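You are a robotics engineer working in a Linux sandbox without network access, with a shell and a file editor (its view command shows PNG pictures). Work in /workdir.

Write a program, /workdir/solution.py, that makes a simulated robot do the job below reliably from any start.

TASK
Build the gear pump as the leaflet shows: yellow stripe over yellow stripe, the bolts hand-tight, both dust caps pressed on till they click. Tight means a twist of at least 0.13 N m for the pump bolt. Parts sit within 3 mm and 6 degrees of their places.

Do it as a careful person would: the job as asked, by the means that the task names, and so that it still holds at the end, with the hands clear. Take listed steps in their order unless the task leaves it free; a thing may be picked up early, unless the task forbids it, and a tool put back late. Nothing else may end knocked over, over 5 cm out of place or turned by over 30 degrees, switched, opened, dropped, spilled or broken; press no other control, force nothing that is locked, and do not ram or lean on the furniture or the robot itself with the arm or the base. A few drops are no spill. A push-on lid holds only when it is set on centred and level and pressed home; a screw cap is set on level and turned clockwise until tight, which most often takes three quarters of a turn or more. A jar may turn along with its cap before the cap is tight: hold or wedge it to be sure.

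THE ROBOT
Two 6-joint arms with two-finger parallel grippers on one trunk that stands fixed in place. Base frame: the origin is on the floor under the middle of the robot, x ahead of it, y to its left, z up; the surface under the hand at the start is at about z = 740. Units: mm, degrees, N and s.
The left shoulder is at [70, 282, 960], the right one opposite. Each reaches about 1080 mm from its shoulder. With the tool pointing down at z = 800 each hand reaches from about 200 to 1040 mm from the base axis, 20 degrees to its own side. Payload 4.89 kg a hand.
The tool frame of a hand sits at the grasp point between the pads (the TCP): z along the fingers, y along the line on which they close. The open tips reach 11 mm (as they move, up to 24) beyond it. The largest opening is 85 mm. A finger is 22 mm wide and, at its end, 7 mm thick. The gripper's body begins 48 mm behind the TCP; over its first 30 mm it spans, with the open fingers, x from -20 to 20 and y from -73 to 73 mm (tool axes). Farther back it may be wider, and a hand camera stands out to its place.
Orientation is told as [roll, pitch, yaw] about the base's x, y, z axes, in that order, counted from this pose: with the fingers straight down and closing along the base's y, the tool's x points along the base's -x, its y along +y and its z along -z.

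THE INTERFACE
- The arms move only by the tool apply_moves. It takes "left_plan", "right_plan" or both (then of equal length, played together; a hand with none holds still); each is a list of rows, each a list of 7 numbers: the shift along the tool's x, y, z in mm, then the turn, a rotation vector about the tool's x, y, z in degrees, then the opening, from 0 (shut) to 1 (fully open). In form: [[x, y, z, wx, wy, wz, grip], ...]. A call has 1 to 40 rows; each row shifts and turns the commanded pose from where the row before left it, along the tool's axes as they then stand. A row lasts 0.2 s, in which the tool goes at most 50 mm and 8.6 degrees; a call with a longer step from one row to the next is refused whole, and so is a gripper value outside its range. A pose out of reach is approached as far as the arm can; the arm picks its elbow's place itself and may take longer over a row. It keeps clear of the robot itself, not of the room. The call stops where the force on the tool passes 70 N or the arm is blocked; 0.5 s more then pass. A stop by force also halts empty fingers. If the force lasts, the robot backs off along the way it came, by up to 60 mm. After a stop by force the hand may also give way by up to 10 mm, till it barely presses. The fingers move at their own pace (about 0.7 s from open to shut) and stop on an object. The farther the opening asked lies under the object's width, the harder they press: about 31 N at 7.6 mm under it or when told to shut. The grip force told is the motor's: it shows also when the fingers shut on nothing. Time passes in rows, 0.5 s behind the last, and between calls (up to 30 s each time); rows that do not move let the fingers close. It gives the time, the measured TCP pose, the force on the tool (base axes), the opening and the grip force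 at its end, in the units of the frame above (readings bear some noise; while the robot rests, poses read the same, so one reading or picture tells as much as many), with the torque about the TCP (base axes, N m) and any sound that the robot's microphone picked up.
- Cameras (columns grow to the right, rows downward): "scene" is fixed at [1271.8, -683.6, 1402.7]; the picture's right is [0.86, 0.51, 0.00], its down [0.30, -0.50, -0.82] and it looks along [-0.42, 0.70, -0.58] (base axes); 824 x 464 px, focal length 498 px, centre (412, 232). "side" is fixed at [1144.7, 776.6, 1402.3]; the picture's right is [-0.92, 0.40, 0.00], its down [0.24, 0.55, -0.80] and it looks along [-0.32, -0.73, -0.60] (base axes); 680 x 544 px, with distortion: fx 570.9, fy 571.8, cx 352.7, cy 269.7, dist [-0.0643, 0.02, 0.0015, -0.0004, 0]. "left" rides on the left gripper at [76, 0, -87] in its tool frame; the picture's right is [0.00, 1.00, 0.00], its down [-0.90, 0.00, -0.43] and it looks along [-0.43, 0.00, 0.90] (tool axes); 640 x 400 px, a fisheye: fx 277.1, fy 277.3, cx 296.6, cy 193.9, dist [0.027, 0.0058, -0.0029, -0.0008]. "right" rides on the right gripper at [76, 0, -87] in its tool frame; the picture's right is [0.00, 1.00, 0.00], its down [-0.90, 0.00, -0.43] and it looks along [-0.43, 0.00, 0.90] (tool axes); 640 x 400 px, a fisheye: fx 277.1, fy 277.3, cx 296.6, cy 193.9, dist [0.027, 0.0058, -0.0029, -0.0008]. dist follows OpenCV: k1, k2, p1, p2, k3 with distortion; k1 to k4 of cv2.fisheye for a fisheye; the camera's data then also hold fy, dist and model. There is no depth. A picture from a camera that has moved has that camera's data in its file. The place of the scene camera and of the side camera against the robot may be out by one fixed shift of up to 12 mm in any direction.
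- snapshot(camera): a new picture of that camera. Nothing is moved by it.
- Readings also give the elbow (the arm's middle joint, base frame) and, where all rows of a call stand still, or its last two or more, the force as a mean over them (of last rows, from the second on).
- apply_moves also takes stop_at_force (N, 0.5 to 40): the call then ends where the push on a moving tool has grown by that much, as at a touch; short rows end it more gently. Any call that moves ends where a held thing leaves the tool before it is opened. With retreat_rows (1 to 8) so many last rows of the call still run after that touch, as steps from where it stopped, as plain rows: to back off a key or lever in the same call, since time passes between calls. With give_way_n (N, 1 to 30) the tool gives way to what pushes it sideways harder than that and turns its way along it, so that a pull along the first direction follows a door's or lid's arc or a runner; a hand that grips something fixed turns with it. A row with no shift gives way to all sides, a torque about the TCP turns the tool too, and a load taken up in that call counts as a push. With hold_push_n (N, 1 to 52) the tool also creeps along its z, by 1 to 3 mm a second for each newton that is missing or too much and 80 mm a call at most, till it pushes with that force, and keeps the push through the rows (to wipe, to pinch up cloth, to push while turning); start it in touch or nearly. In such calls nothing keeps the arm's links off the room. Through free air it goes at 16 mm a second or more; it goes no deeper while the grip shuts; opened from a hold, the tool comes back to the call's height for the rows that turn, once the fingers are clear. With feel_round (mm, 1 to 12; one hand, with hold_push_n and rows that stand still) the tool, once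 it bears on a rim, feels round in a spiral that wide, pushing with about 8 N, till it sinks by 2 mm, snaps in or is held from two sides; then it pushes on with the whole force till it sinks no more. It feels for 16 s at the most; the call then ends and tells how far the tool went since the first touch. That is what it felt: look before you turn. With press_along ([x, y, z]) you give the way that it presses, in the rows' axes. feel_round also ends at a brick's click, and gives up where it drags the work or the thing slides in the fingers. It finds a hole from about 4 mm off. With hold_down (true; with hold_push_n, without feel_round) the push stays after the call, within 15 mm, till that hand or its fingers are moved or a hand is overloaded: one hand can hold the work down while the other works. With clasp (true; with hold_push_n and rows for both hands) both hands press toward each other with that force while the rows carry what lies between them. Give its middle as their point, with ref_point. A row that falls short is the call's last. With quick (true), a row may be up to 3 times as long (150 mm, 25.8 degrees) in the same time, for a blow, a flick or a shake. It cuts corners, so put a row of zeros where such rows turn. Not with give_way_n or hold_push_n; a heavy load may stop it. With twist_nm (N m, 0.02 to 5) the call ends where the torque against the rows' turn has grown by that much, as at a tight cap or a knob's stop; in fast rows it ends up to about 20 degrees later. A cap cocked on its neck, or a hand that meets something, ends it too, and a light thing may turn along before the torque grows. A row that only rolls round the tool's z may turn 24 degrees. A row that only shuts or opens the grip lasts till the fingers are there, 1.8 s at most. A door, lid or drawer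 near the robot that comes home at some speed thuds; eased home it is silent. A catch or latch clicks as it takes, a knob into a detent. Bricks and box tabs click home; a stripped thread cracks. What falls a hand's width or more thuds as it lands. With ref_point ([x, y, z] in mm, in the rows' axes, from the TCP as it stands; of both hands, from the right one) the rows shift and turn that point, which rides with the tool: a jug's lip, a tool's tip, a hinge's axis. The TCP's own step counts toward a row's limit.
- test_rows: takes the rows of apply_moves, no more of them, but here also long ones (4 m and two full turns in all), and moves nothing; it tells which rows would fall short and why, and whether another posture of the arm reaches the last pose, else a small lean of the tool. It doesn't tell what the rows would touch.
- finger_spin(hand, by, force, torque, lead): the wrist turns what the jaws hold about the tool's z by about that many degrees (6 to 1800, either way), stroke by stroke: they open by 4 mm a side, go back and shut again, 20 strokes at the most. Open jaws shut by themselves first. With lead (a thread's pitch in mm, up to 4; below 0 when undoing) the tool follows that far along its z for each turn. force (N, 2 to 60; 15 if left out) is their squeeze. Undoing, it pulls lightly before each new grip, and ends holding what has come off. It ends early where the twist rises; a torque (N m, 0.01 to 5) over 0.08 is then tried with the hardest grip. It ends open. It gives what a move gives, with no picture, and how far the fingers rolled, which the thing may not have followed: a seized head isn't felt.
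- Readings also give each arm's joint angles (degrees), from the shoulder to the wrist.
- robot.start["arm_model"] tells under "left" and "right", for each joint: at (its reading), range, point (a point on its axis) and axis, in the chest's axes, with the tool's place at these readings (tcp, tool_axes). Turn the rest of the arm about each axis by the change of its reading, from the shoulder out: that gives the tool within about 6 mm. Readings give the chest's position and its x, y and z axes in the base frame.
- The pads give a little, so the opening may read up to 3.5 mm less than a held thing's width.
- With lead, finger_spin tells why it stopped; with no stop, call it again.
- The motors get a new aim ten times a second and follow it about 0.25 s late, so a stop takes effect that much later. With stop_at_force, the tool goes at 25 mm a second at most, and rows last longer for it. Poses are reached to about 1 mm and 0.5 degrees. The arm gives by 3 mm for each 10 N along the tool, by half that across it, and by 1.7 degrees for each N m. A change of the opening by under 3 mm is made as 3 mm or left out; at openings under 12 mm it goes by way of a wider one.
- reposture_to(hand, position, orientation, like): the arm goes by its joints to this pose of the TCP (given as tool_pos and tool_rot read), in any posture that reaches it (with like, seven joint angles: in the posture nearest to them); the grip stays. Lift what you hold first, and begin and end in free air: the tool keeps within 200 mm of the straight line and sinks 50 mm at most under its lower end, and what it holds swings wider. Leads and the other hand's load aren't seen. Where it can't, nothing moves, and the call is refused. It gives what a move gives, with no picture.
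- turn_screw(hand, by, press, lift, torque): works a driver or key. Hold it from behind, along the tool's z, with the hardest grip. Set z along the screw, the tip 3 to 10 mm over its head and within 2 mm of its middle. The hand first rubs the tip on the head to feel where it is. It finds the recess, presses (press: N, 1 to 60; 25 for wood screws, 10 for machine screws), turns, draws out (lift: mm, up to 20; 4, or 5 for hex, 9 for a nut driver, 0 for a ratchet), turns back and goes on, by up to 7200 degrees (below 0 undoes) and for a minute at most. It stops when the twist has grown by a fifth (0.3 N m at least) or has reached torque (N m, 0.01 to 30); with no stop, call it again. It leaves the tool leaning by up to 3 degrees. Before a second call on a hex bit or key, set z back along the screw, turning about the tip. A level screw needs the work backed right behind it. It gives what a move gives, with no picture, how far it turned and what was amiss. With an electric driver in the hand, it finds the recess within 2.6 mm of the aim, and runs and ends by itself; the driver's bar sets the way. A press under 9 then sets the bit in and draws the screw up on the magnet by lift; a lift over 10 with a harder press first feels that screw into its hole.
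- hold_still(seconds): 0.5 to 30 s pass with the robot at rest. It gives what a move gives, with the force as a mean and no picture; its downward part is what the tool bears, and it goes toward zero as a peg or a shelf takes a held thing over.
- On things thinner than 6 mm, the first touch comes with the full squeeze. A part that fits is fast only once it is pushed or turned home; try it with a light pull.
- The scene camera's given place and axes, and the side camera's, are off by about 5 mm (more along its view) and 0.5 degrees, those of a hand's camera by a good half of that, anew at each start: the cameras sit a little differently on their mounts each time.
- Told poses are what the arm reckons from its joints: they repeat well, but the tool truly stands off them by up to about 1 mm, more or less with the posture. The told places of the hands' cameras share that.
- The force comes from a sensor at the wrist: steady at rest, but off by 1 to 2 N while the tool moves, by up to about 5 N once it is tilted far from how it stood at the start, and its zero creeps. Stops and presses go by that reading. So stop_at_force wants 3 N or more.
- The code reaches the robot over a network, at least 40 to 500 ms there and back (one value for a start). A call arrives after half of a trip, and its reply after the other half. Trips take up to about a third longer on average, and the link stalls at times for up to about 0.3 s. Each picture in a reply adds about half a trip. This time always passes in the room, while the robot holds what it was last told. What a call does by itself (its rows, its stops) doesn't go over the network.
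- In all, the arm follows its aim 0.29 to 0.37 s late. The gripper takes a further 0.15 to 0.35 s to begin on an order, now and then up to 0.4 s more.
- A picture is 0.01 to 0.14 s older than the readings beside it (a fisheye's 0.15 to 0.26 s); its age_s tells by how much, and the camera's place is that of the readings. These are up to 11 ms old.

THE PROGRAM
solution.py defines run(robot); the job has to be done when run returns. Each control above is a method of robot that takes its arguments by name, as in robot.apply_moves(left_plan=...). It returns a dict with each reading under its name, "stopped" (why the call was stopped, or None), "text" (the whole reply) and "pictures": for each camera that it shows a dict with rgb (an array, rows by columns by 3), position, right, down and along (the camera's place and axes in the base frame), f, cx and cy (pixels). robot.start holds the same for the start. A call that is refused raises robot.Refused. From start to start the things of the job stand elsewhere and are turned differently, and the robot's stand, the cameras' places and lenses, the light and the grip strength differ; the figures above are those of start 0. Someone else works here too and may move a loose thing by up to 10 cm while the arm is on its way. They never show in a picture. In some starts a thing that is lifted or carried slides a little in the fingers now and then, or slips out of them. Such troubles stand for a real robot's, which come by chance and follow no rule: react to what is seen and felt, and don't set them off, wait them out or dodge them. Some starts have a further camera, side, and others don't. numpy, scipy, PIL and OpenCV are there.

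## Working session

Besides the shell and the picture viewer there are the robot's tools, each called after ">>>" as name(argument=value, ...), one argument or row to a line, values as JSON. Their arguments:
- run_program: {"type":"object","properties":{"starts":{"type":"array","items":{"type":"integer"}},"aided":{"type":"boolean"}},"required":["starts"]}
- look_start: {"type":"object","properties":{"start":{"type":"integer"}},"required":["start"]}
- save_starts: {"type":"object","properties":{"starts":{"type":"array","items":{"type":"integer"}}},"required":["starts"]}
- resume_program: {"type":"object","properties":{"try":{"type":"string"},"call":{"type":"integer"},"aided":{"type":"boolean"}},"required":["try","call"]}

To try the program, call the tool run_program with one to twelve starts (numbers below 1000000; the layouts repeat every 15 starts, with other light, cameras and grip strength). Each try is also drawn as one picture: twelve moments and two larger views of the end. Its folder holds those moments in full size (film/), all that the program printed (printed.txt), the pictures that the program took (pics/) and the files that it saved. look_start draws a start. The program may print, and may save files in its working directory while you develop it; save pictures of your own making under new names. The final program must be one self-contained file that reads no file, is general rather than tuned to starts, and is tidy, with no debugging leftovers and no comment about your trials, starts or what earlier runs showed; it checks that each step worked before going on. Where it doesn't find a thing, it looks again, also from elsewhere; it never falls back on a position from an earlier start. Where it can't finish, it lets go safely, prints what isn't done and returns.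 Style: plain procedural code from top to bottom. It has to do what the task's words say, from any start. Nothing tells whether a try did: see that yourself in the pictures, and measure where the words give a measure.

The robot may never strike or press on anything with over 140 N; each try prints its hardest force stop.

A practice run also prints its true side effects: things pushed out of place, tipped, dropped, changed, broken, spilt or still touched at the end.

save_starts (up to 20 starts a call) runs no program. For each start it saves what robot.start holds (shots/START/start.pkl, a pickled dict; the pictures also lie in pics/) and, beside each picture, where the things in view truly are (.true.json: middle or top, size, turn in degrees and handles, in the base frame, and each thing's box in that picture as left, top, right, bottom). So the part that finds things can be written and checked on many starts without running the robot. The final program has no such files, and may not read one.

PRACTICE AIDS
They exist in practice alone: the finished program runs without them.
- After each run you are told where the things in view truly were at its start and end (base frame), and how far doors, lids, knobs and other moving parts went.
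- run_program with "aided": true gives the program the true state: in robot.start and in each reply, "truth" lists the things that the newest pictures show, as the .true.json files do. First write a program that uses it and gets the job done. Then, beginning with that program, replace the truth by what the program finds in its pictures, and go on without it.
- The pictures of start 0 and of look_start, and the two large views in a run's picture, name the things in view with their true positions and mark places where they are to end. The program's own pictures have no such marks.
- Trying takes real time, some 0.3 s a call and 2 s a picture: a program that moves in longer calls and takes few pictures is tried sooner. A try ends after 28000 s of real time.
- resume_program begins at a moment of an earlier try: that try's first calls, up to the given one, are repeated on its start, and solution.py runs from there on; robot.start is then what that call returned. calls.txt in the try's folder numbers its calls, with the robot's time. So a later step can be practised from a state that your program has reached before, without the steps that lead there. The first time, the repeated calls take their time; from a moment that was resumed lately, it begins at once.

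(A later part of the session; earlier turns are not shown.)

```bash
cd /workdir && cat src/50_grips.py
```

```text
# ---------------------------------------------------------------- grips

STAND_OFF = 55.0
LEAFLET_LEEWAY = 32.0


def tips_at(place, tilt, low, width, lead=None):
    """The tool pose whose tilted fingertips reach down to low over a place, their middle lead ahead of it."""
    lead = np.clip(tilt / 5, -11, 11) if lead is None else lead
    middle = (lead * np.cos(np.radians(tilt)), 0, low + 11 * abs(np.sin(np.radians(tilt))))
    return place @ shifted(pointing(0, tilt), middle) @ frame((0, 0, -tip_reach(width)))


def make_grip(place, tilt, low, width, spare, cost=0.0, final=True, lead=None):
    """A grip in the part's frame; final says that it is fit for putting the part into the pump."""
    return {"tool": tips_at(place, tilt, low, width, lead), "width": width, "open": width + spare, "release": width + spare,
            "final": final, "cost": cost + 0.5 * (tilt / 45) ** 2 + 1.5 * (spare < 8)}


def both_ways(*tilts):
    return sorted({sign * tilt for tilt in tilts for sign in (1, -1)})


def clear_of(kind, grips):
    """The grips whose open fingers keep clear of the part itself."""
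    part = [make_thing(kind, np.eye(4))]
    return [grip for grip in grips if distance_to(part, carry(grip["tool"], hand_balls(grip["open"])[:, :3])).min() > 1.2]


def plate_grips(kind):
    """Across the plate; and, only to fetch it from afar, by the housing's end wall or by a port of the cover."""
    width, low = HOLDS[kind]
    grips = [make_grip(flat(x, 0, 0, yaw), tilt, low + higher, width, spare, (x / 20) ** 2 + higher, abs(x) < 20 and not higher)
             for spare, higher in ((9, 0), (5, 0), (8, 2.5)) for yaw in (0, 180) for x in (0, -13, 13, -30, 30)
             for tilt in both_ways(0, 10, 20, 28, 36, 45, 55)]
    if kind == "housing":
        grips += [make_grip(flat(x, 0, 0, yaw), tilt, 13, 22.3, 9, 3.0, False)
                  for x in (-42.8, 42.8) for yaw in (90, 270) for tilt in both_ways(30, 36, 42, 47, 52)]
    return grips + clear_of(kind, [make_grip(flat(*port["middle"][:2], 0, yaw), tilt, 29.5, 2 * port["corner"], 9, 2.0, False)
                                   for port in PIECES[kind][2:] for yaw in range(0, 360, 15) for tilt in both_ways(20, 33, 44, 54)])


@functools.cache
def skew_grips(kind):
    """Askew on a long lying part, which the shutting fingers swing round."""
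    bench, grips = inverse(resting(kind, "lying")), []
    for station, skew, yaw, tilt in itertools.product((8, -12), both_ways(20, 38, 56), (0, 180), both_ways(20, 33, 43, 52)):
        grip = make_grip(bench @ flat(station, 0, 0, yaw + skew), tilt, 1.5, PIECES[kind][0]["corner"] * 2, 6 + 0.6 * abs(skew), 4.0, False)
        grips.append(dict(grip, swing=bench @ turned(resting(kind, "lying"), skew * UP, (station, 0, 0))))
    return clear_of(kind, grips)


def fetching_grips(kind):
    """Only to fetch a lying part from an awkward place: by its two ends or, high or low and rolled round it, by its thickest piece."""
    bench, height = inverse(resting(kind, "lying")), height_of(kind)
    thick = max(PIECES[kind], key=lambda piece: piece["half"][0])
    radius, tilts, grips = thick["half"][0], both_ways(0, 12, 22, 30, 38, 46, 55), []
    lows = sorted({max(radius - 7, 1.5), min(radius - 2, 7.5)})
    for tilt, low, spare, yaw in itertools.product(tilts, lows, (9, 6), (0, 180)):
        if height < 78:
            grips.append(make_grip(bench @ flat(0, 0, 0, yaw + 90), tilt, low, height, spare, 3.0, False))
        if kind not in ("bolt", "dowel"):
            place = bench @ flat(thick["middle"][2] - height / 2, 0, 0, yaw)
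            grips += [make_grip(frame(turn=(0, 0, roll)) @ place, tilt, low, 2 * radius, spare, 2.0 + abs(roll) / 10, False) for roll in (0, -15, 15)]
    return grips


def lying_grips(kind):
    """Leaning along a lying part, near its top. A bolt may also be taken lower on its shank, or rolled round it."""
    bench, height, grips = inverse(resting(kind, "lying")), height_of(kind), []
    radius = max(piece["half"][0] for piece in PIECES[kind])
    for lean, (yaw, sign) in itertools.product((-55, -45, -30, -15, 0, 15, 30, 38, 45, 52, 60), ((0, -1), (180, 1))):
        cost = ((lean - 50) / 40) ** 2 if lean > 0 else 1.0
        if kind != "bolt":
            station = height / 2 - {"dowel": 13, "idler gear": 7, "drive gear": 7}.get(kind, 4)
            grips.append(make_grip(bench @ flat(station, 0, 0, yaw), sign * lean, max(radius - 7, 1.5), HOLDS[kind][0], 14, cost))
            continue
        station = np.interp(lean, (30, 45, 60), (10, 5.5, -5.5))
        for back, roll, spare in itertools.product((0, 10, 22), (0, -13, 13), (12, 7)):
            low = 1.5 + (12 + spare / 2) * abs(np.sin(np.radians(roll)))
            if back < 15 or not roll:
                place = frame(turn=(0, 0, roll)) @ bench @ flat(station - back, 0, 0, yaw)
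                grip = make_grip(place, sign * lean, low, 10, spare, cost + back / 10 + abs(roll) / 10, lean >= 0 and not roll and back < 15)
                grips.append(dict(grip, release=28))
    return grips + fetching_grips(kind)


@functools.cache
def grips_for(kind, way):
    if kind in PLATES or way == "lying":
        return plate_grips(kind) if kind in PLATES else lying_grips(kind)
    width, low = HOLDS[kind]
    bench = inverse(resting(kind, way))
    return ([make_grip(bench, tilt, low, width, spare, 0.0, way == "upright")
             for spare in (12, 7) for tilt in both_ways(0, 10, 20, 28, 36, 44, 52, 60)]
            + [make_grip(bench, tilt, low + 1, width, 12, 3.0, False, 3) for tilt in (38, 43, 47, 51, 55)])


def same_poses(kind, way, pose):
    """All poses that put the part in the same place."""
    if way != "lying" and kind not in PLATES:
        return np.array([pose @ flat(0, 0, 0, yaw) for yaw in np.arange(0, 360, 7.5)])
    if kind in ("wear plate", "housing", "bushing", "dowel"):
        return np.array([pose, turned(pose, 180 * UP, carry(pose, height_of(kind) / 2 * UP))])
    return pose[None]


def tool_costs(hand, tools, widths, things, clearings):
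    """The strain of an array of tool poses, with one width for each column, and of the poses by which they are left."""
    costs = np.full(tools.shape[:2], np.inf)
    for width in set(widths):
        which = np.equal(widths, width)
        poses = tools[:, which].reshape(-1, 4, 4)
        cost = strain(hand, poses, width, things)
        for clearing in clearings:
            able = np.isfinite(cost)
            cost[able] += 0.3 * strain(hand, clearing(poses[able]), width, things)
        costs[:, which] = cost.reshape(len(tools), -1)
    return costs


def bench_costs(hand, poses, grips, things):
    """For each pose of a loose part and each grip, the cost of picking it up or setting it down so."""
    tools = poses[:, None] @ np.array([grip["tool"] for grip in grips])
    clearings = [lambda tool: tool @ frame((0, 0, -STAND_OFF)), lambda tool: tool @ frame((0, 0, -20)), lambda tool: raised(tool, 8)]
    return (tool_costs(hand, tools, [grip["open"] for grip in grips], things, clearings)
            + np.minimum(0.2 * slant_of(tools, (0, 0, 20)) ** 2, 2) + [grip["cost"] for grip in grips])


def release_lift(step, grip):
    """How far over its seat a part is let go, so that the fingertips stay clear of what is built."""
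    deck = max(top_of(thing) for thing in named("base", *PLATES) if thing["fitted"] or thing["kind"] == "base")
    lift = deck + 2 - carry(grip["tool"], finger_balls(grip["width"])[0][:, :3])[:, 2].min() - BENCH - step[1][2]
    return lift if lift > 3 else 0.0


def seat_pose(hand, step):
    """Where a part belongs, as this hand reckons. What goes on the cover follows the cover's play."""
    return world["pump"][hand] @ (world["cover shift"] if step[2] > 120 else np.eye(4)) @ frame(step[1])


def pump_costs(hand, step, grips, things):
    """For each grip the best pose of the part in the pump, and the cost of putting it there."""
    seats, rise = same_poses(step[0], "upright", seat_pose(hand, step)), step[2] - step[1][2]
    lifts = np.array([release_lift(step, grip) for grip in grips])
    apt = (lifts < rise - 5) & [grip["final"] for grip in grips]
    costs = np.full((len(seats), len(grips)), np.inf)
    if apt.any():
        tools = seats[:, None] @ np.array([grip["tool"] for grip in grips])[apt]
        widths = np.array([grip["release"] for grip in grips])[apt]
        costs[:, apt] = tool_costs(hand, shifted(tools, lifts[apt, None] * UP), widths, things, [lambda tool: raised(tool, 15)])
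        costs[:, apt] += 0.3 * tool_costs(hand, raised(tools, rise + 12), widths, things, [])
    return seats[costs.argmin(0)], costs.min(0)


# ---------------------------------------------------------------- planning a move

def failures_like(tools):
    """A cost for each tool pose that is like one which has failed."""
    return sum(1.5 * (sum(gap(tools.reshape(-1, 4, 4), tool)) < 25).reshape(tools.shape[:-2]) for tool in world["failed"])


def pick_options(thing, spared=(), added=(), grips=None):
    """The ways to pick a part up, the best first."""
    grips = grips or grips_for(thing["kind"], thing["way"])
    poses, options = same_poses(thing["kind"], thing["way"], thing["pose"]), []
    tools = poses[:, None] @ np.array([grip["tool"] for grip in grips])
    for hand in SIDE:
        costs = bench_costs(hand, poses, grips, obstacles(hand, thing, *spared) + list(added))
        costs += failures_like(tools) + 0.2 * (hand != world["busy"])
        options += [{"hand": hand, "grip": grip, "from": poses[best], "tool": poses[best] @ grip["tool"], "cost": cost}
                    for grip, best, cost in zip(grips, costs.argmin(0), costs.min(0)) if np.isfinite(cost)]
    return sorted(options, key=lambda option: option["cost"])


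def least_cost(options):
    return min([np.inf] + [option["cost"] for option in options])


def finished_pump():
    return make_thing("pump", world["pump"]["left"], [slab(None, 108, 58, 42, 139)])


def free_spots(thing, count):
    """Places on the mat with room for this part, spread over the reach of both hands."""
    places = np.array([(x, y, BENCH + 8) for x in range(620, 921, 25) for y in range(-450, 451, 25)], float)
    room = distance_to(others(thing), places, 150.0) - length(thing["corners"] - thing["middle"]).max()
    places, room = places[room > min(15, room.max() - 10)], room[room > min(15, room.max() - 10)]
    chosen = [np.argmax(room)]
    while len(chosen) < min(count, len(places)):
        chosen.append(np.argmax(length(places[:, None] - places[chosen]).min(1) + 1.5 * np.minimum(room, 50)))
    return places[chosen, :2]


def direct_plans(thing, step, options):
    """The options that lead straight into the pump."""
    plans = []
    for hand in SIDE:
        own = [option for option in options if option["hand"] == hand]
        if own:
            seats, costs = pump_costs(hand, step, [option["grip"] for option in own], obstacles(hand, thing))
            plans += [dict(option, move=fit, step=step, to=seat, cost=option["cost"] + cost) for option, seat, cost in zip(own, seats, costs)]
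    return [plan for plan in plans if np.isfinite(plan["cost"])]


def resting_plans(thing, options, way):
    """The options that lead to a rest of this way on the bench, from which a good grip leads on into the pump."""
    kind, step = thing["kind"], next(step for step in world["steps"] if step[0] == thing["kind"])
    yaws = range(0, 360, 30) if kind in PLATES or way == "lying" else [0]
    rests = [flat(x, y, BENCH, yaw) @ resting(kind, way) for x, y in free_spots(thing, 12) for yaw in yaws]
    poses = np.concatenate([same_poses(kind, way, rest)[::2 if len(yaws) == 1 else 1] for rest in rests])
    if way == "lying" != thing["way"]:
        poses = np.array([pose @ flat(0, 0, 0, roll) for pose in poses for roll in (0, 180)])
    grips, onward, plans = grips_for(kind, way), np.full(len(rests), 30.0), []
    for hand in SIDE:
        lasts = pump_costs(hand, step, grips, obstacles(hand, thing))[1]
        best = np.argsort(lasts + [grip["cost"] for grip in grips])[:8]
        costs = bench_costs(hand, poses, [grips[index] for index in best], obstacles(hand, thing) + [finished_pump()])
        onward = np.minimum(onward, (costs + lasts[best]).reshape(len(rests), -1).min(1))
    for hand in SIDE:
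        own = [option for option in options if option["hand"] == hand and (poses[:2] @ option["grip"]["tool"])[:, 2, 2].min() < -0.5][:8]
        if own:
            costs = bench_costs(hand, poses, [dict(option["grip"], cost=0) for option in own], obstacles(hand, thing))
            costs += np.repeat(onward, len(poses) // len(rests))[:, None] + 5 * (kind in CAPS and way == "lying")
            plans += [dict(option, move=fetch, to=poses[best], rest=rests[best * len(rests) // len(poses)], way=way, cost=option["cost"] + cost + 1.5)
                      for option, best, cost in zip(own, costs.argmin(0), costs.min(0))]
    return [plan for plan in plans if np.isfinite(plan["cost"])]


def bench_plans(thing, options):
    """Ways to set a part down in a handier place, resting as it does or turned a quarter toward upright."""
    ways = {thing["way"], "lying" if thing["kind"] in ("bolt", "dowel") or thing["way"] == "upside down" else "upright"}
    if thing["kind"] in ("bolt", "dowel") or "gear" in thing["kind"]:
        ways = {thing["way"] if "gear" in thing["kind"] else "lying"}
    return [plan for way in sorted(ways) for plan in resting_plans(thing, options, way)]


def swing_plans(thing):
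    """Ways to swing a long lying part round by a pinch askew."""
    if thing["way"] != "lying" or thing["kind"] not in ("bolt", "dowel"):
        return []
    plans = {}
    for option in pick_options(thing, grips=skew_grips(thing["kind"])):
        pose = option["from"] @ option["grip"]["swing"]
        if pose.round().tobytes() not in plans:
            onward = least_cost(pick_options(dict(thing, pose=pose), [thing]))
            plans[pose.round().tobytes()] = dict(option, move=swing, to=pose, cost=option["cost"] + onward)
    return list(plans.values())


def handy_starts(tools, spared):
    """For each hand the handiest of these poses of its shut fingers, with their costs."""
    starts = []
    for hand in SIDE if len(tools) else []:
        costs = bench_costs(hand, tools, [{"tool": np.eye(4), "open": 0, "cost": 0}], obstacles(hand, *spared))[:, 0] + 3 * failures_like(tools)
        best = np.argsort(costs)[:min(60, np.isfinite(costs).sum())]
        starts += [(hand, tools[best], costs[best])] if len(best) else []
    return starts


def shove_plans(thing, move, starts, way, run_up, extra):
    """Ways to shove a part over the bench in one direction, from these starts, to where a grip comes easier."""
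    skin, shares, plans = carry(thing["pose"], skin_of(thing["kind"])) + 3 * UP, np.linspace(0.1, 1, 8)[:, None], []
    for reach in (30, 60, 110) if starts else []:
        room = distance_to(others(thing), skin + shares[:, None] * reach * way).min(1)
        choices = []
        for hand, tools, costs in starts:
            along = [strain(hand, shifted(tools, shift), 0, obstacles(hand, thing)) for shift in shares * (run_up + reach) * way]
            costs = costs + np.max(along, 0)
            choices.append({"move": move, "hand": hand, "tool": tools[costs.argmin()], "shift": (run_up + reach) * way,
                            "to": shifted(thing["pose"], reach * way), "cost": extra + 0.3 * costs.min()})
        plan = min(choices, key=lambda choice: choice["cost"])
        if np.isinf(plan["cost"]) or room.min() < min(8, distance_to(others(thing), skin).min() - 1):
            break
        moved = dict(thing, pose=plan["to"])
        onward = min(least_cost(pick_options(moved, [thing])), length(middle_of(moved) - shoulder_of(plan["hand"])) / 20 + 200 / (room[-1] + 10))
        plans.append(dict(plan, cost=plan["cost"] + onward))
    return plans


def drag_plans(thing):
    """Ways to draw a plate by its rim, or a lying part lengthwise, under the shut fingertips."""
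    if thing["kind"] in PLATES:
        rim, outward = rim_of(thing["pieces"][0], 20)
        points, ways, extra = carry(thing["pose"], rim - 10 * outward + thing["pieces"][0]["half"][2] * UP), ring(1, 12), 3
    elif thing["way"] == "lying":
        axis = carry(thing["pose"], np.linspace(6, height_of(thing["kind"]) - 5, 6)[:, None] * UP)
        points, ways, extra = axis - distance_to([thing], axis)[:, None] * UP, unit(thing["pose"][:3, 2] * [[1, 1, 0], [-1, -1, 0]]), 10
    else:
        return []
    tools = np.array([tips_at(flat(x, y, 0, yaw), tilt, z, 0, 11) for x, y, z in points
                      for yaw in range(-180, 180, 10) for tilt in (15, 25, 33, 39, 44, 49, 54)])
    balls = hand_balls(0)[:, :3] @ tools[:, :3, :3].swapaxes(1, 2) + tools[:, None, :3, 3]
    starts = handy_starts(tools[distance_to([thing], balls).min(1) > -1.5], [thing])
    return [plan for way in ways for plan in shove_plans(thing, drag, starts, way, 0, extra)]


def sweep_plans(thing):
    """Ways to push a part ahead of the shut fingertips, which start behind it and keep low."""
    skin, tips, plans = carry(thing["pose"], skin_of(thing["kind"])), [], []
    for yaw, tilt, spin in itertools.product(range(0, 360, 15), (8, 25, 40, 52), range(0, 360, 90)):
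        tool = pointing(yaw, tilt) @ flat(0, 0, 0, spin)
        points = carry(tool, hand_balls(0)[:, :3])
        lowest = np.r_[points[points[:, 2] < points[:, 2].min() + 3, :2].mean(0), points[:, 2].min()]
        tips += [shifted(tool, low * UP - lowest) for low in thing["floor"] + np.array([2, FOOT_PLATE + 1.5]) if low < skin[:, 2].max() - 4]
    for way in carry(world["pump"]["left"], ring(1, 12)) - world["pump"]["left"][:3, 3]:
        across, middle = np.cross(UP, way), skin.mean(0) * (1, 1, 0)
        run_up = 17 - ((skin - middle) @ way).min()
        tools = np.concatenate([shifted(np.array(tips), middle - run_up * way + share * np.ptp(skin @ across) * across) for share in (-0.25, 0, 0.25)])
        onward = [strain(hand, shifted(tools, 40 * way), 0, obstacles(hand, thing)) for hand in SIDE]
        plans += shove_plans(thing, sweep, handy_starts(tools[np.isfinite(onward).any(0)], []), way, 10, 8)
    return plans


def slide_plan(offset):
    """How to slide the leaflet and its foot along their length, to this offset from their own place."""
    stand, plans = named("leaflet foot", "leaflet"), []
    pose = stand[1]["pose"]
    reach = offset - (pose[:3, 3] - stand[1]["home"]) @ pose[:3, 0]
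    side, shift = np.sign(reach), reach * pose[:3, 0]
    stages = {share: [dict(part, pose=shifted(part["pose"], share * shift)) for part in stand] for share in (0, 0.5, 1)}
    swept = np.vstack([carry(stages[share][0]["pose"], skin_of("leaflet foot")) for share in (0.5, 1)])
    blocked = abs(reach) < 10 or distance_to(named("clutter", "base", "low rack", "tall rack", "plate stand"), swept).min() < 0
    extra = np.inf if blocked else 4 + 6 * (distance_to(loose(*COUNTS), swept).min() < 3)
    tools = np.array([shifted(pointing(yaw_of(pose) + yaw, side * sign * tilt), carry(pose, (-side * 210, 0, 0)))
                      @ frame((11 * side * sign, 0, -tip_reach(0))) for yaw, sign in ((0, 1), (180, -1)) for tilt in (15, 25, 35, 45, 55)])
    for hand in SIDE:
        costs = sum(strain(hand, shifted(tools, share * shift - 15 * unit(shift)), 0, obstacles(hand, *stand) + stage)
                    for share, stage in stages.items())
        plans.append({"move": slide_leaflet, "hand": hand, "tool": tools[costs.argmin()], "shift": shift, "stand": stages[1],
                      "cost": extra + 0.2 * costs.min()})
    return min(plans, key=lambda plan: plan["cost"])


def slide_plans(thing):
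    """Ways to slide the leaflet aside so that an elbow gets past it; beyond its leeway only where it can be slid back."""
    stand, things = named("leaflet foot", "leaflet"), world["things"]
    plans = {offset: slide_plan(offset) for offset in both_ways(LEAFLET_LEEWAY, 70, 110, 150) if stand}
    for offset, plan in plans.items():
        world["things"] = others(*named("leaflet foot", "leaflet")) + plan["stand"]
        if abs(offset) > LEAFLET_LEEWAY:
            plan["cost"] += slide_plan(0)["cost"] + abs(offset) / 50
        if np.isfinite(plan["cost"]):
            onward = least_cost(pick_options(thing))
            plan["cost"] += min(onward, least_cost(drag_plans(thing)) + 4) if onward > 12 and thing["kind"] in PLATES else onward
    world["things"] = things
    return list(plans.values())


def loose(*kinds):
    return [thing for thing in named(*kinds) if not thing["fitted"]]


def plan_move(thing, step):
    """The part to move next and how, so that this one gets into the pump or, with no step, to a handier place."""
    options = pick_options(thing)
    if least_cost(options) > 9:
        for other in sorted(loose(*COUNTS), key=lambda other: length(middle_of(other) - middle_of(thing)))[1:5]:
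            if least_cost(pick_options(thing, [other])) < min(least_cost(options) - 3, 20):
                plans = bench_plans(other, pick_options(other))
                if plans:
                    return other, min(plans, key=lambda plan: plan["cost"])
        plans = []
        for more_plans in (swing_plans, drag_plans, slide_plans, sweep_plans) if not thing["sunk"] else []:
            plans += more_plans(thing) if least_cost(plans + options) > 11 or more_plans != sweep_plans else []
        if least_cost(plans) < least_cost(options):
            return thing, min(plans, key=lambda plan: plan["cost"])
    plans = direct_plans(thing, step, options) if step and (thing["kind"] not in CAPS or thing["way"] == "upright") else []
    if least_cost(plans) > least_cost(options) + 4:
        plans += bench_plans(thing, options)
    return thing, min(plans, key=lambda plan: plan["cost"], default=None)


def gets_out_of_reach(thing):
    """Whether a part will be hard to get at once the pump stands, and had better be fetched now."""
    spared = loose(*COUNTS)
    later = least_cost(pick_options(thing, spared, [finished_pump()]))
    return later > 9 or later > max(5, least_cost(pick_options(thing, spared)) + 2)
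```

```bash
cd /workdir && cat src/60_handling.py
```

```text
# ---------------------------------------------------------------- taking and leaving

def pose_like(thing, wanted):
    """Of the poses that put a part where it is, the one most like the wanted one."""
    if thing["way"] != "lying" and thing["kind"] not in PLATES:
        return shifted(wanted, (thing["pose"] - wanted)[:3, 3])
    poses = same_poses(thing["kind"], thing["way"], thing["pose"])
    return poses[np.argmin(gap(poses, wanted)[1])]


def draw_back(hand, rise=0.0):
    """Lifts the hand straight by rise, and takes it on to where it has room."""
    start, balls, things = raised(world["aim"][hand], rise), carried_balls(hand), obstacles(hand)
    ways = unit(np.vstack([UP, UP - start[:3, 2], -start[:3, 2], UP + ring(1, 8), 0.12 * UP + ring(1, 12)]))
    reaches = np.arange(0, 61, 4.0)
    poses = np.array([shifted(start, reach * way) for way in ways for reach in reaches])
    joints = joints_for(hand, poses)
    able, joints = within_ranges(joints).reshape(len(ways), -1), np.nan_to_num(joints)
    room = room_at(hand, joints, balls, things).reshape(-1, *able.shape)
    able &= (room >= np.minimum(room[..., :1] - 0.4, 3)).all(0)
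    able[:, 0] = True
    shut_room = room_at(hand, joints, balls if world["held"] else hand_balls(0), things).min(0).reshape(able.shape)
    merit = np.minimum(np.minimum(room.min(0), shut_room), 18) - 0.03 * reaches + 2 * ways[:, 2:]
    goal = poses[np.argmax(np.where(np.cumprod(able, 1), merit, -np.inf))]
    if not play(hand, between(world["aim"][hand], start, 4) + between(start, goal, 5), stop_at_force=16):
        raise Trouble("the hand is caught")
    take_up_drift(hand)


def holds(hand, width):
    return -3.5 < opening(hand) - width < 2.5 and opening(hand) > world["grip"][hand] + 1.5


def close_in(thing, plan):
    """Brings the open fingers round a part, looking twice. Gives False where it has moved too far for the plan."""
    hand, grip = plan["hand"], plan["grip"]
    world["grip"][hand] = grip["open"]
    travel(hand, plan["from"] @ grip["tool"] @ frame((0, 0, -STAND_OFF)))
    for back, nearer in ((STAND_OFF, 22), (22, 0)):
        if not spot(thing, look(hand)) and back == STAND_OFF and not thing.get("confirmed"):
            log("   not seen", middle_of(thing), true_near(thing))  # DEV
            search_near(thing)
            return False
        pose = pose_like(thing, plan["from"])
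        tool, (distance, angle) = pose @ grip["tool"], gap(pose, plan["from"])
        log("   close in", back, thing["way"], middle_of(thing), "moved %.1f %.1f" % (distance, angle), true_near(thing))  # DEV
        blocked = np.isinf(strain(hand, tool[None], grip["open"], obstacles(hand, thing)))
        if distance > 6 or angle > 12 or blocked:
            if back < STAND_OFF:
                draw_back(hand)
            return False
        lined_up = tool @ frame((0, 0, 4 - back))
        if not play(hand, between(world["aim"][hand], lined_up, 4, 2) + between(lined_up, tool @ frame((0, 0, -nearer)), 4), stop_at_force=6):
            log("   stopped at", (inverse(tool) @ tool_pose(hand))[:3, 3])  # DEV
            if gap(tool_pose(hand), tool)[0] > 3:
                raise Trouble("something is in the fingers' way")
            play(hand, [raised(world["aim"][hand], 1)])
    return True


def pick(thing, plan):
    """Takes a part up and notes how it sits in the fingers. Gives False where the plan has to be made anew."""
    hand, grip = plan["hand"], plan["grip"]
    if not close_in(thing, plan):
        return False
    set_grip(hand, grip["width"] - 4 if thing["kind"] in CAPS else 0)
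    log("   gripped", opening(hand), force_on(hand))  # DEV
    if not holds(hand, grip["width"]):
        if thing.get("confirmed") and opening(hand) < world["grip"][hand] + 2:
            world["ruled out"].append(dict(thing))
        set_grip(hand, grip["open"])
        draw_back(hand)
        search_near(thing)
        raise Trouble("the fingers missed the " + thing["kind"])
    pose, share = fit_resting(thing, [look(hand)], others(thing), 0.7, spans=(3, 2, 1.5))
    log("   fit gripped", (inverse(tool_pose(hand)) @ (pose - thing["pose"]))[:3, 3], "share %.2f" % share)  # DEV
    if share > 0.5:
        thing["pose"] = pose
    place = pose_like(thing, plan["from"])
    slip = inverse(tool_pose(hand)) @ place @ grip["tool"]
    log("   slip", slip[:3, 3], turn_of(slip))  # DEV
    seat = frame(slip[:3, 3] * (1, 0, 1), turn_of(slip) * (0, 1, 0)) @ inverse(grip["tool"])
    rise = thing["sunk"] + 5 if thing["sunk"] else 3
    world["held"] = {"thing": thing, "pose": seat, "grip": grip, "from": place, "mouth": place[2, 3] + rise}
    draw_back(hand, rise)
    return True


def check_hold(hand):
    """Makes sure that the part is still held, and follows it where it has slid in the fingers."""
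    held, view = world["held"], look(hand)
    if not holds(hand, held["grip"]["width"]):
        raise Trouble("the " + held["thing"]["kind"] + " has left the fingers")
    tool, pinch = tool_pose(hand), (0, 0, tip_reach(held["grip"]["width"]) - 8)
    down = -tool[2, :3] * (1, 0, 1)

    def seat_for(numbers):
        return shifted(turned(held["pose"], (0, numbers[3], 0), pinch), numbers[0] * down + (numbers[1], numbers[4], numbers[2]))

    def fit_for(spread, spans):
        return fit_edges(held["thing"], lambda numbers: [(view, tool @ seat_for(numbers))], spread, spans)

    numbers, share = fit_for((0.5, 0.15, 0.15, 0.4, 0.3), (2.5, 2, 1.5))
    wide, wide_share = fit_for((4, 2, 2, 4, 0.3), (10, 7, 5, 3, 2, 1.5))
    log("   in hand", numbers, "%.2f" % share, "wide", wide, "%.2f" % wide_share, "width", opening(hand))  # DEV
    keep_view(view, held["thing"], tool @ seat_for(numbers), "held")  # DEV
    log_true(held["thing"], tool, held["pose"])  # DEV
    if wide_share > max(share + 0.2, 0.55):
        numbers, share = wide, wide_share
    if share > 0.5:
        held["pose"] = seat_for(numbers * (1, 1, 1, 1, 0))


def swing(thing, plan):
    """Pinches a lying part askew, so that it swings round, and lets go of it again."""
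    if close_in(thing, plan):
        set_grip(plan["hand"], 0)
        thing["pose"] = pose_like(thing, plan["from"]) @ plan["grip"]["swing"]
        set_grip(plan["hand"], plan["grip"]["open"])
        draw_back(plan["hand"])
        search_near(thing)


def shove_from(thing, plan):
    """Takes the shut fingers near their start. Gives that pose, or None where the part has moved since the plan was made."""
    hand, before = plan["hand"], thing["pose"]
    world["grip"][hand] = 0
    travel(hand, plan["tool"] @ frame((0, 0, -STAND_OFF)))
    if not spot(thing, look(hand)) and not thing.get("confirmed"):
        return search_near(thing)
    distance, angle = gap(pose_like(thing, before), before)
    log("   shove: moved %.1f %.1f" % (distance, angle), true_near(thing))  # DEV
    return plan["tool"] if distance < 3.5 and angle < 10 else None


def drag(thing, plan):
    """Draws a part over the bench under the shut fingertips."""
    hand, tool = plan["hand"], shove_from(thing, plan)
    if tool is not None:
        feel(hand, raised(tool, 6) @ frame((0, 0, -4)), 6)
        if abs(feel(hand, raised(world["aim"][hand], -16), 4, 1.5) - 7) > 5:
            raise Trouble("the fingertips missed the " + thing["kind"])
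        start = world["aim"][hand]
        press(hand, [start] * 8 + between(start, shifted(start, plan["shift"]), 4), 9)
        thing["pose"] = shifted(thing["pose"], (tool_pose(hand) - start)[:3, 3] * (1, 1, 0))
        draw_back(hand, 10)
        search_near(thing)


def sweep(thing, plan):
    """Pushes a part over the bench ahead of the shut fingertips."""
    hand, tool = plan["hand"], shove_from(thing, plan)
    if tool is not None:
        if feel(hand, tool, 5) > 3:
            raise Trouble("something is in the fingers' way")
        start = raised(world["aim"][hand], 0.5)
        left = feel(hand, shifted(start, plan["shift"]), 9)
        thing["pose"] = shifted(plan["to"], -left * unit(plan["shift"]))
        feel(hand, shifted(world["aim"][hand], -6 * unit(plan["shift"])), 9)
        draw_back(hand)
        search_near(thing)


def slide_leaflet(_, plan):
    """Pushes the leaflet's stand along with the shut fingertips, and looks where it has come to."""
    hand, back, (foot, leaflet) = plan["hand"], -15 * unit(plan["shift"]), named("leaflet", "leaflet foot")
    world["grip"][hand] = 0
    travel(hand, shifted(plan["tool"], back))
    feel(hand, shifted(plan["tool"], plan["shift"]), 20)
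    glide(hand, shifted(plan["tool"], back), 6)
    views = looks_at(carry(plan["tool"], (0, 0, tip_reach(0))), 170, 2)
    fits = [fit_resting(dict(leaflet, pose=shifted(leaflet["pose"], share * plan["shift"])), views, others(leaflet), 4, spans=(8, 6, 4, 3, 2))
            for share in (1, 0.5, 0)]
    log("   slid", [((one[0] - leaflet["pose"])[:3, 3], "%.2f" % one[1]) for one in fits])  # DEV
    leaflet["pose"] = max(fits, key=lambda one: one[1])[0]
    foot["pose"] = leaflet["pose"] @ inverse(frame(*LEAFLET_ON_FOOT))


def let_go(hand, pose, width):
    thing, world["held"] = world["held"]["thing"], None
    thing["pose"] = pose
    set_grip(hand, width)
    draw_back(hand)


def set_down(hand, pose, rise=0.0):
    """Sets the held part down in this pose; rise is the depth of the hole that it goes into."""
    held = world["held"]
    travel(hand, raised(pose, rise + 12) @ inverse(held["pose"]))
    if not work_in(hand, pose, 8 if rise < 10 else 4, 4):
        raise Trouble("the " + held["thing"]["kind"] + " could not be set down")
    let_go(hand, pose, held["grip"]["open"])


def fetch(thing, plan):
    """Takes a part to another rest on the bench. One that may topple there is looked at anew."""
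    if pick(thing, plan):
        set_down(plan["hand"], plan["to"])
        unsteady = plan["way"] != thing["way"] or "gear" in thing["kind"]
        thing.update(make_rest(plan["way"]), pose=plan["rest"], confirmed=False)
        if unsteady:
            search_near(thing)


# ---------------------------------------------------------------- fitting

def force_on(hand):
    return np.array(world["reply"][hand + "_wrist_force"])


def circle(hand, radius, about):
    """One round under a light push, with a slight twist about a point."""
    centre = raised(world["aim"][hand], -2.2)
    rounds = zip(ring(radius, 10), ring(0.4 * radius, 5).tolist() * 2)
    poses = [shifted(turned(centre, twist[1] * UP, about), shift) for shift, twist in rounds]
    play(hand, [centre, *poses, poses[0], centre, raised(centre, 2.2)])


def work_in(hand, goal, slack, beyond):
    """Lowers the held part to a pose under a light push, and feels for the way wherever it catches."""
    held, tries, level, hanging = world["held"], 0, np.inf, force_on(hand)
    kind, tool = held["thing"]["kind"], raised(goal, -beyond) @ inverse(held["pose"])
    while tries < 5:
        glide(hand, shifted(tool, (world["aim"][hand] - tool)[2, 3] * UP), 1.5)
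        left = feel(hand, tool, 5, 1.0 if kind in PLATES else 1.6) - beyond
        log("   felt left %.1f" % left, "force", force_on(hand) - hanging, "moment", np.array(world["reply"][hand + "_moment"]), "off", (tool_pose(hand) - tool)[:2, 3], world["reply"]["stopped"])  # DEV
        if not holds(hand, held["grip"]["width"]):
            raise Trouble("the " + kind + " has left the fingers")
        if left < slack:
            return True
        tries, level = 0 if left < level - 2 else tries + 1, min(level, left)
        about = carry(tool @ held["pose"], (0, 0, 0))
        if kind == "drive gear" and abs(left - 22) < 5:
            glide(hand, raised(world["aim"][hand], 3))
            tool = turned(tool, (9, -18, 27, -36, 13, 9)[tries] * UP, about)
        elif kind not in PLATES and tries in (0, 2):
            press(hand, [world["aim"][hand]] * 2, 9, feel_round=3 + tries)
            log("   feel_round", (tool_pose(hand) - tool)[:3, 3], {k: v for k, v in world["reply"].items() if not k.startswith(("left", "right", "chest", "text", "pictures", "truth"))})  # DEV
            if (tool_pose(hand) - tool)[2, 3] - beyond < left - 2:
                tool = shifted(tool, (tool_pose(hand) - tool)[:3, 3] * (1, 1, 0))
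                if (tool_pose(hand) - tool)[2, 3] - beyond < slack:
                    return True
            else:
                glide(hand, raised(world["aim"][hand], 4))
        else:
            circle(hand, 0.8 + 0.45 * tries, about)
            side = (force_on(hand) - hanging) * (1, 1, 0)
            log("   circle", (tool_pose(hand) - tool)[:3, 3], force_on(hand) - hanging)  # DEV
            tool = shifted(tool, np.clip(side / 6, -0.6, 0.6))
    return False


def fit(thing, plan):
    """Takes a part to its place in the pump, works it in and lets go."""
    if not pick(thing, plan):
        return
    hand, held, step, seat = plan["hand"], world["held"], plan["step"], plan["to"]
    rise, lift = step[2] - step[1][2], release_lift(step, plan["grip"])
    travel(hand, raised(seat, rise + 13) @ inverse(held["pose"]))
    held["mouth"] = seat[2, 3] + rise + 8
    for _ in range(3):
        check_hold(hand)
        feel(hand, raised(seat, rise + 5) @ inverse(held["pose"]), 8, 4)
        take_up_drift(hand)
        if work_in(hand, raised(seat, lift), 2.5 if lift else 3.5, 0 if lift else 3):
            thing.update(make_rest("upright", seat[2, 3]), fitted=step)
            return let_go(hand, seat, plan["grip"]["release"])
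        feel(hand, raised(seat, rise + 13) @ inverse(held["pose"]), 16)
    raise Trouble("the " + step[0] + " does not go in")


def over_part(step, width, low, tilts, yaws, leads=0.0):
    """Takes the handier hand, with this opening, over a fitted part. Gives it, and its pose with the tips at low."""
    choices = []
    for hand in SIDE:
        places = [(seat_pose(hand, step) @ flat(0, 0, 0, yaw), tilt) for yaw in yaws for tilt in both_ways(*tilts)]
        poses = np.array([tips_at(place, tilt, low + 12, width, leads * np.sign(tilt)) for place, tilt in places])
        extra = np.array([abs(tilt) / 10 for _, tilt in places])
        if step[0] == "bolt":
            extra = 5 * extra + np.nan_to_num(joints_for(hand, poses)[:, 5] / 60) ** 2
        pose, cost = easiest(hand, poses, width, extra)
        choices.append((cost + 1.2 * (hand != world["busy"]), hand, pose))
    cost, hand, pose = min(choices)
    if np.isinf(cost):
        raise Trouble("the " + step[0] + " is out of reach")
    world["grip"][hand] = width
    travel(hand, pose)
    return hand, raised(pose, -12)


def touch_top(step):
    """Feels how far over its due height a fitted part's top stands, and rubs it down where it is caught."""
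    kind = step[0]
    top = PIECES[kind][0]["half"][2] * 2 if kind in PLATES else height_of(kind)
    width, yaws = (48, (0, 180)) if kind in PLATES else (15 * (kind == "bushing"), range(0, 360, 15))
    hand, tool = over_part(step, width, top, (0, 3, 6, 9, 14), yaws, 8.0)
    for radius in (1.0, 1.8, 2.5, 0):
        over = feel(hand, raised(tool, -10), 5, 1.6) - 10
        log("   touch", hand, "over %.1f" % over)  # DEV
        if over < 2.2 or not radius:
            return hand, tool, over
        circle(hand, radius, tool[:3, 3])


def follow_cover(thing):
    """Measures how the cover sits within its play. Gives whether its stripe lies over the base's."""
    hand, seat = world["busy"], seat_pose(world["busy"], STEPS[10])
    views = looks_at(carry(seat, (0, 0, 28)), 75, 1, [hand])
    pose, share = fit_resting(dict(thing, pose=seat), views, others(thing), 1.0, 0.3, (4, 3, 2, 1.5))
    keep_view(views[0], thing, pose, "cover")  # DEV
    shift = inverse(seat) @ pose
    log("   cover", shift[:3, 3], turn_of(shift), "share %.2f" % share)  # DEV
    if share > 0.5:
        world["cover shift"] = flat(*shift[:2, 3], 0, yaw_of(shift))
    right, wrong = (evidence(dict(thing, pose=seat @ flat(0, 0, 0, yaw)), views, []) for yaw in (0, 180))
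    log("   cover stripe %.2f %.2f" % (right, wrong))  # DEV
    return wrong < right + 0.1


def tighten(step):
    """Turns a bolt that stands in its hole till the twist rises. The fingertips stay level with its head's last place."""
    hand, tool = over_part(step, 29, height_of("bolt") - BOLT_TRAVEL - 6, (0, 2, 4), range(0, 360, 15))
    log("   spin tilt %.1f" % np.degrees(np.arccos(-tool[2, 2])), joints_for(hand, tool))  # DEV
    stopped = None
    for _ in range(6):
        if "twist" not in str(stopped):
            set_grip(hand, 29)
            glide(hand, raised(tool, max((tool_pose(hand) - tool)[2, 3], 2)), 4)
            if feel(hand, tool, 6, 2) > 2:
                raise Trouble("the fingers do not get round the bolt")
            reply = note(world["robot"].finger_spin(hand=hand, by=600, torque=0.3, lead=0.1))
            world["aim"][hand], world["grip"][hand], stopped = tool_pose(hand), opening(hand), reply["stopped"]
            log("   spin", (tool_pose(hand) - tool)[:3, 3], opening(hand), reply[hand + "_moment"], {k: v for k, v in reply.items() if not k.startswith(("left", "right", "chest", "text", "pictures", "truth"))})  # DEV
    set_grip(hand, 29)
    draw_back(hand, 10)
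    return "twist" in str(stopped)


def press_home(hand, tool):
    """Presses on a cap, harder and harder, till it snaps."""
    for push in (25, 38, 52):
        if "snap" not in world["sounds"]:
            if push < 40:
                feel(hand, raised(tool, -25), push, 1.5)
            else:
                press(hand, [world["aim"][hand]] * 10, push)
            log("   pressed", push, (tool_pose(hand) - tool)[2, 3], force_on(hand), world["sounds"])  # DEV
    return "snap" in world["sounds"]
```

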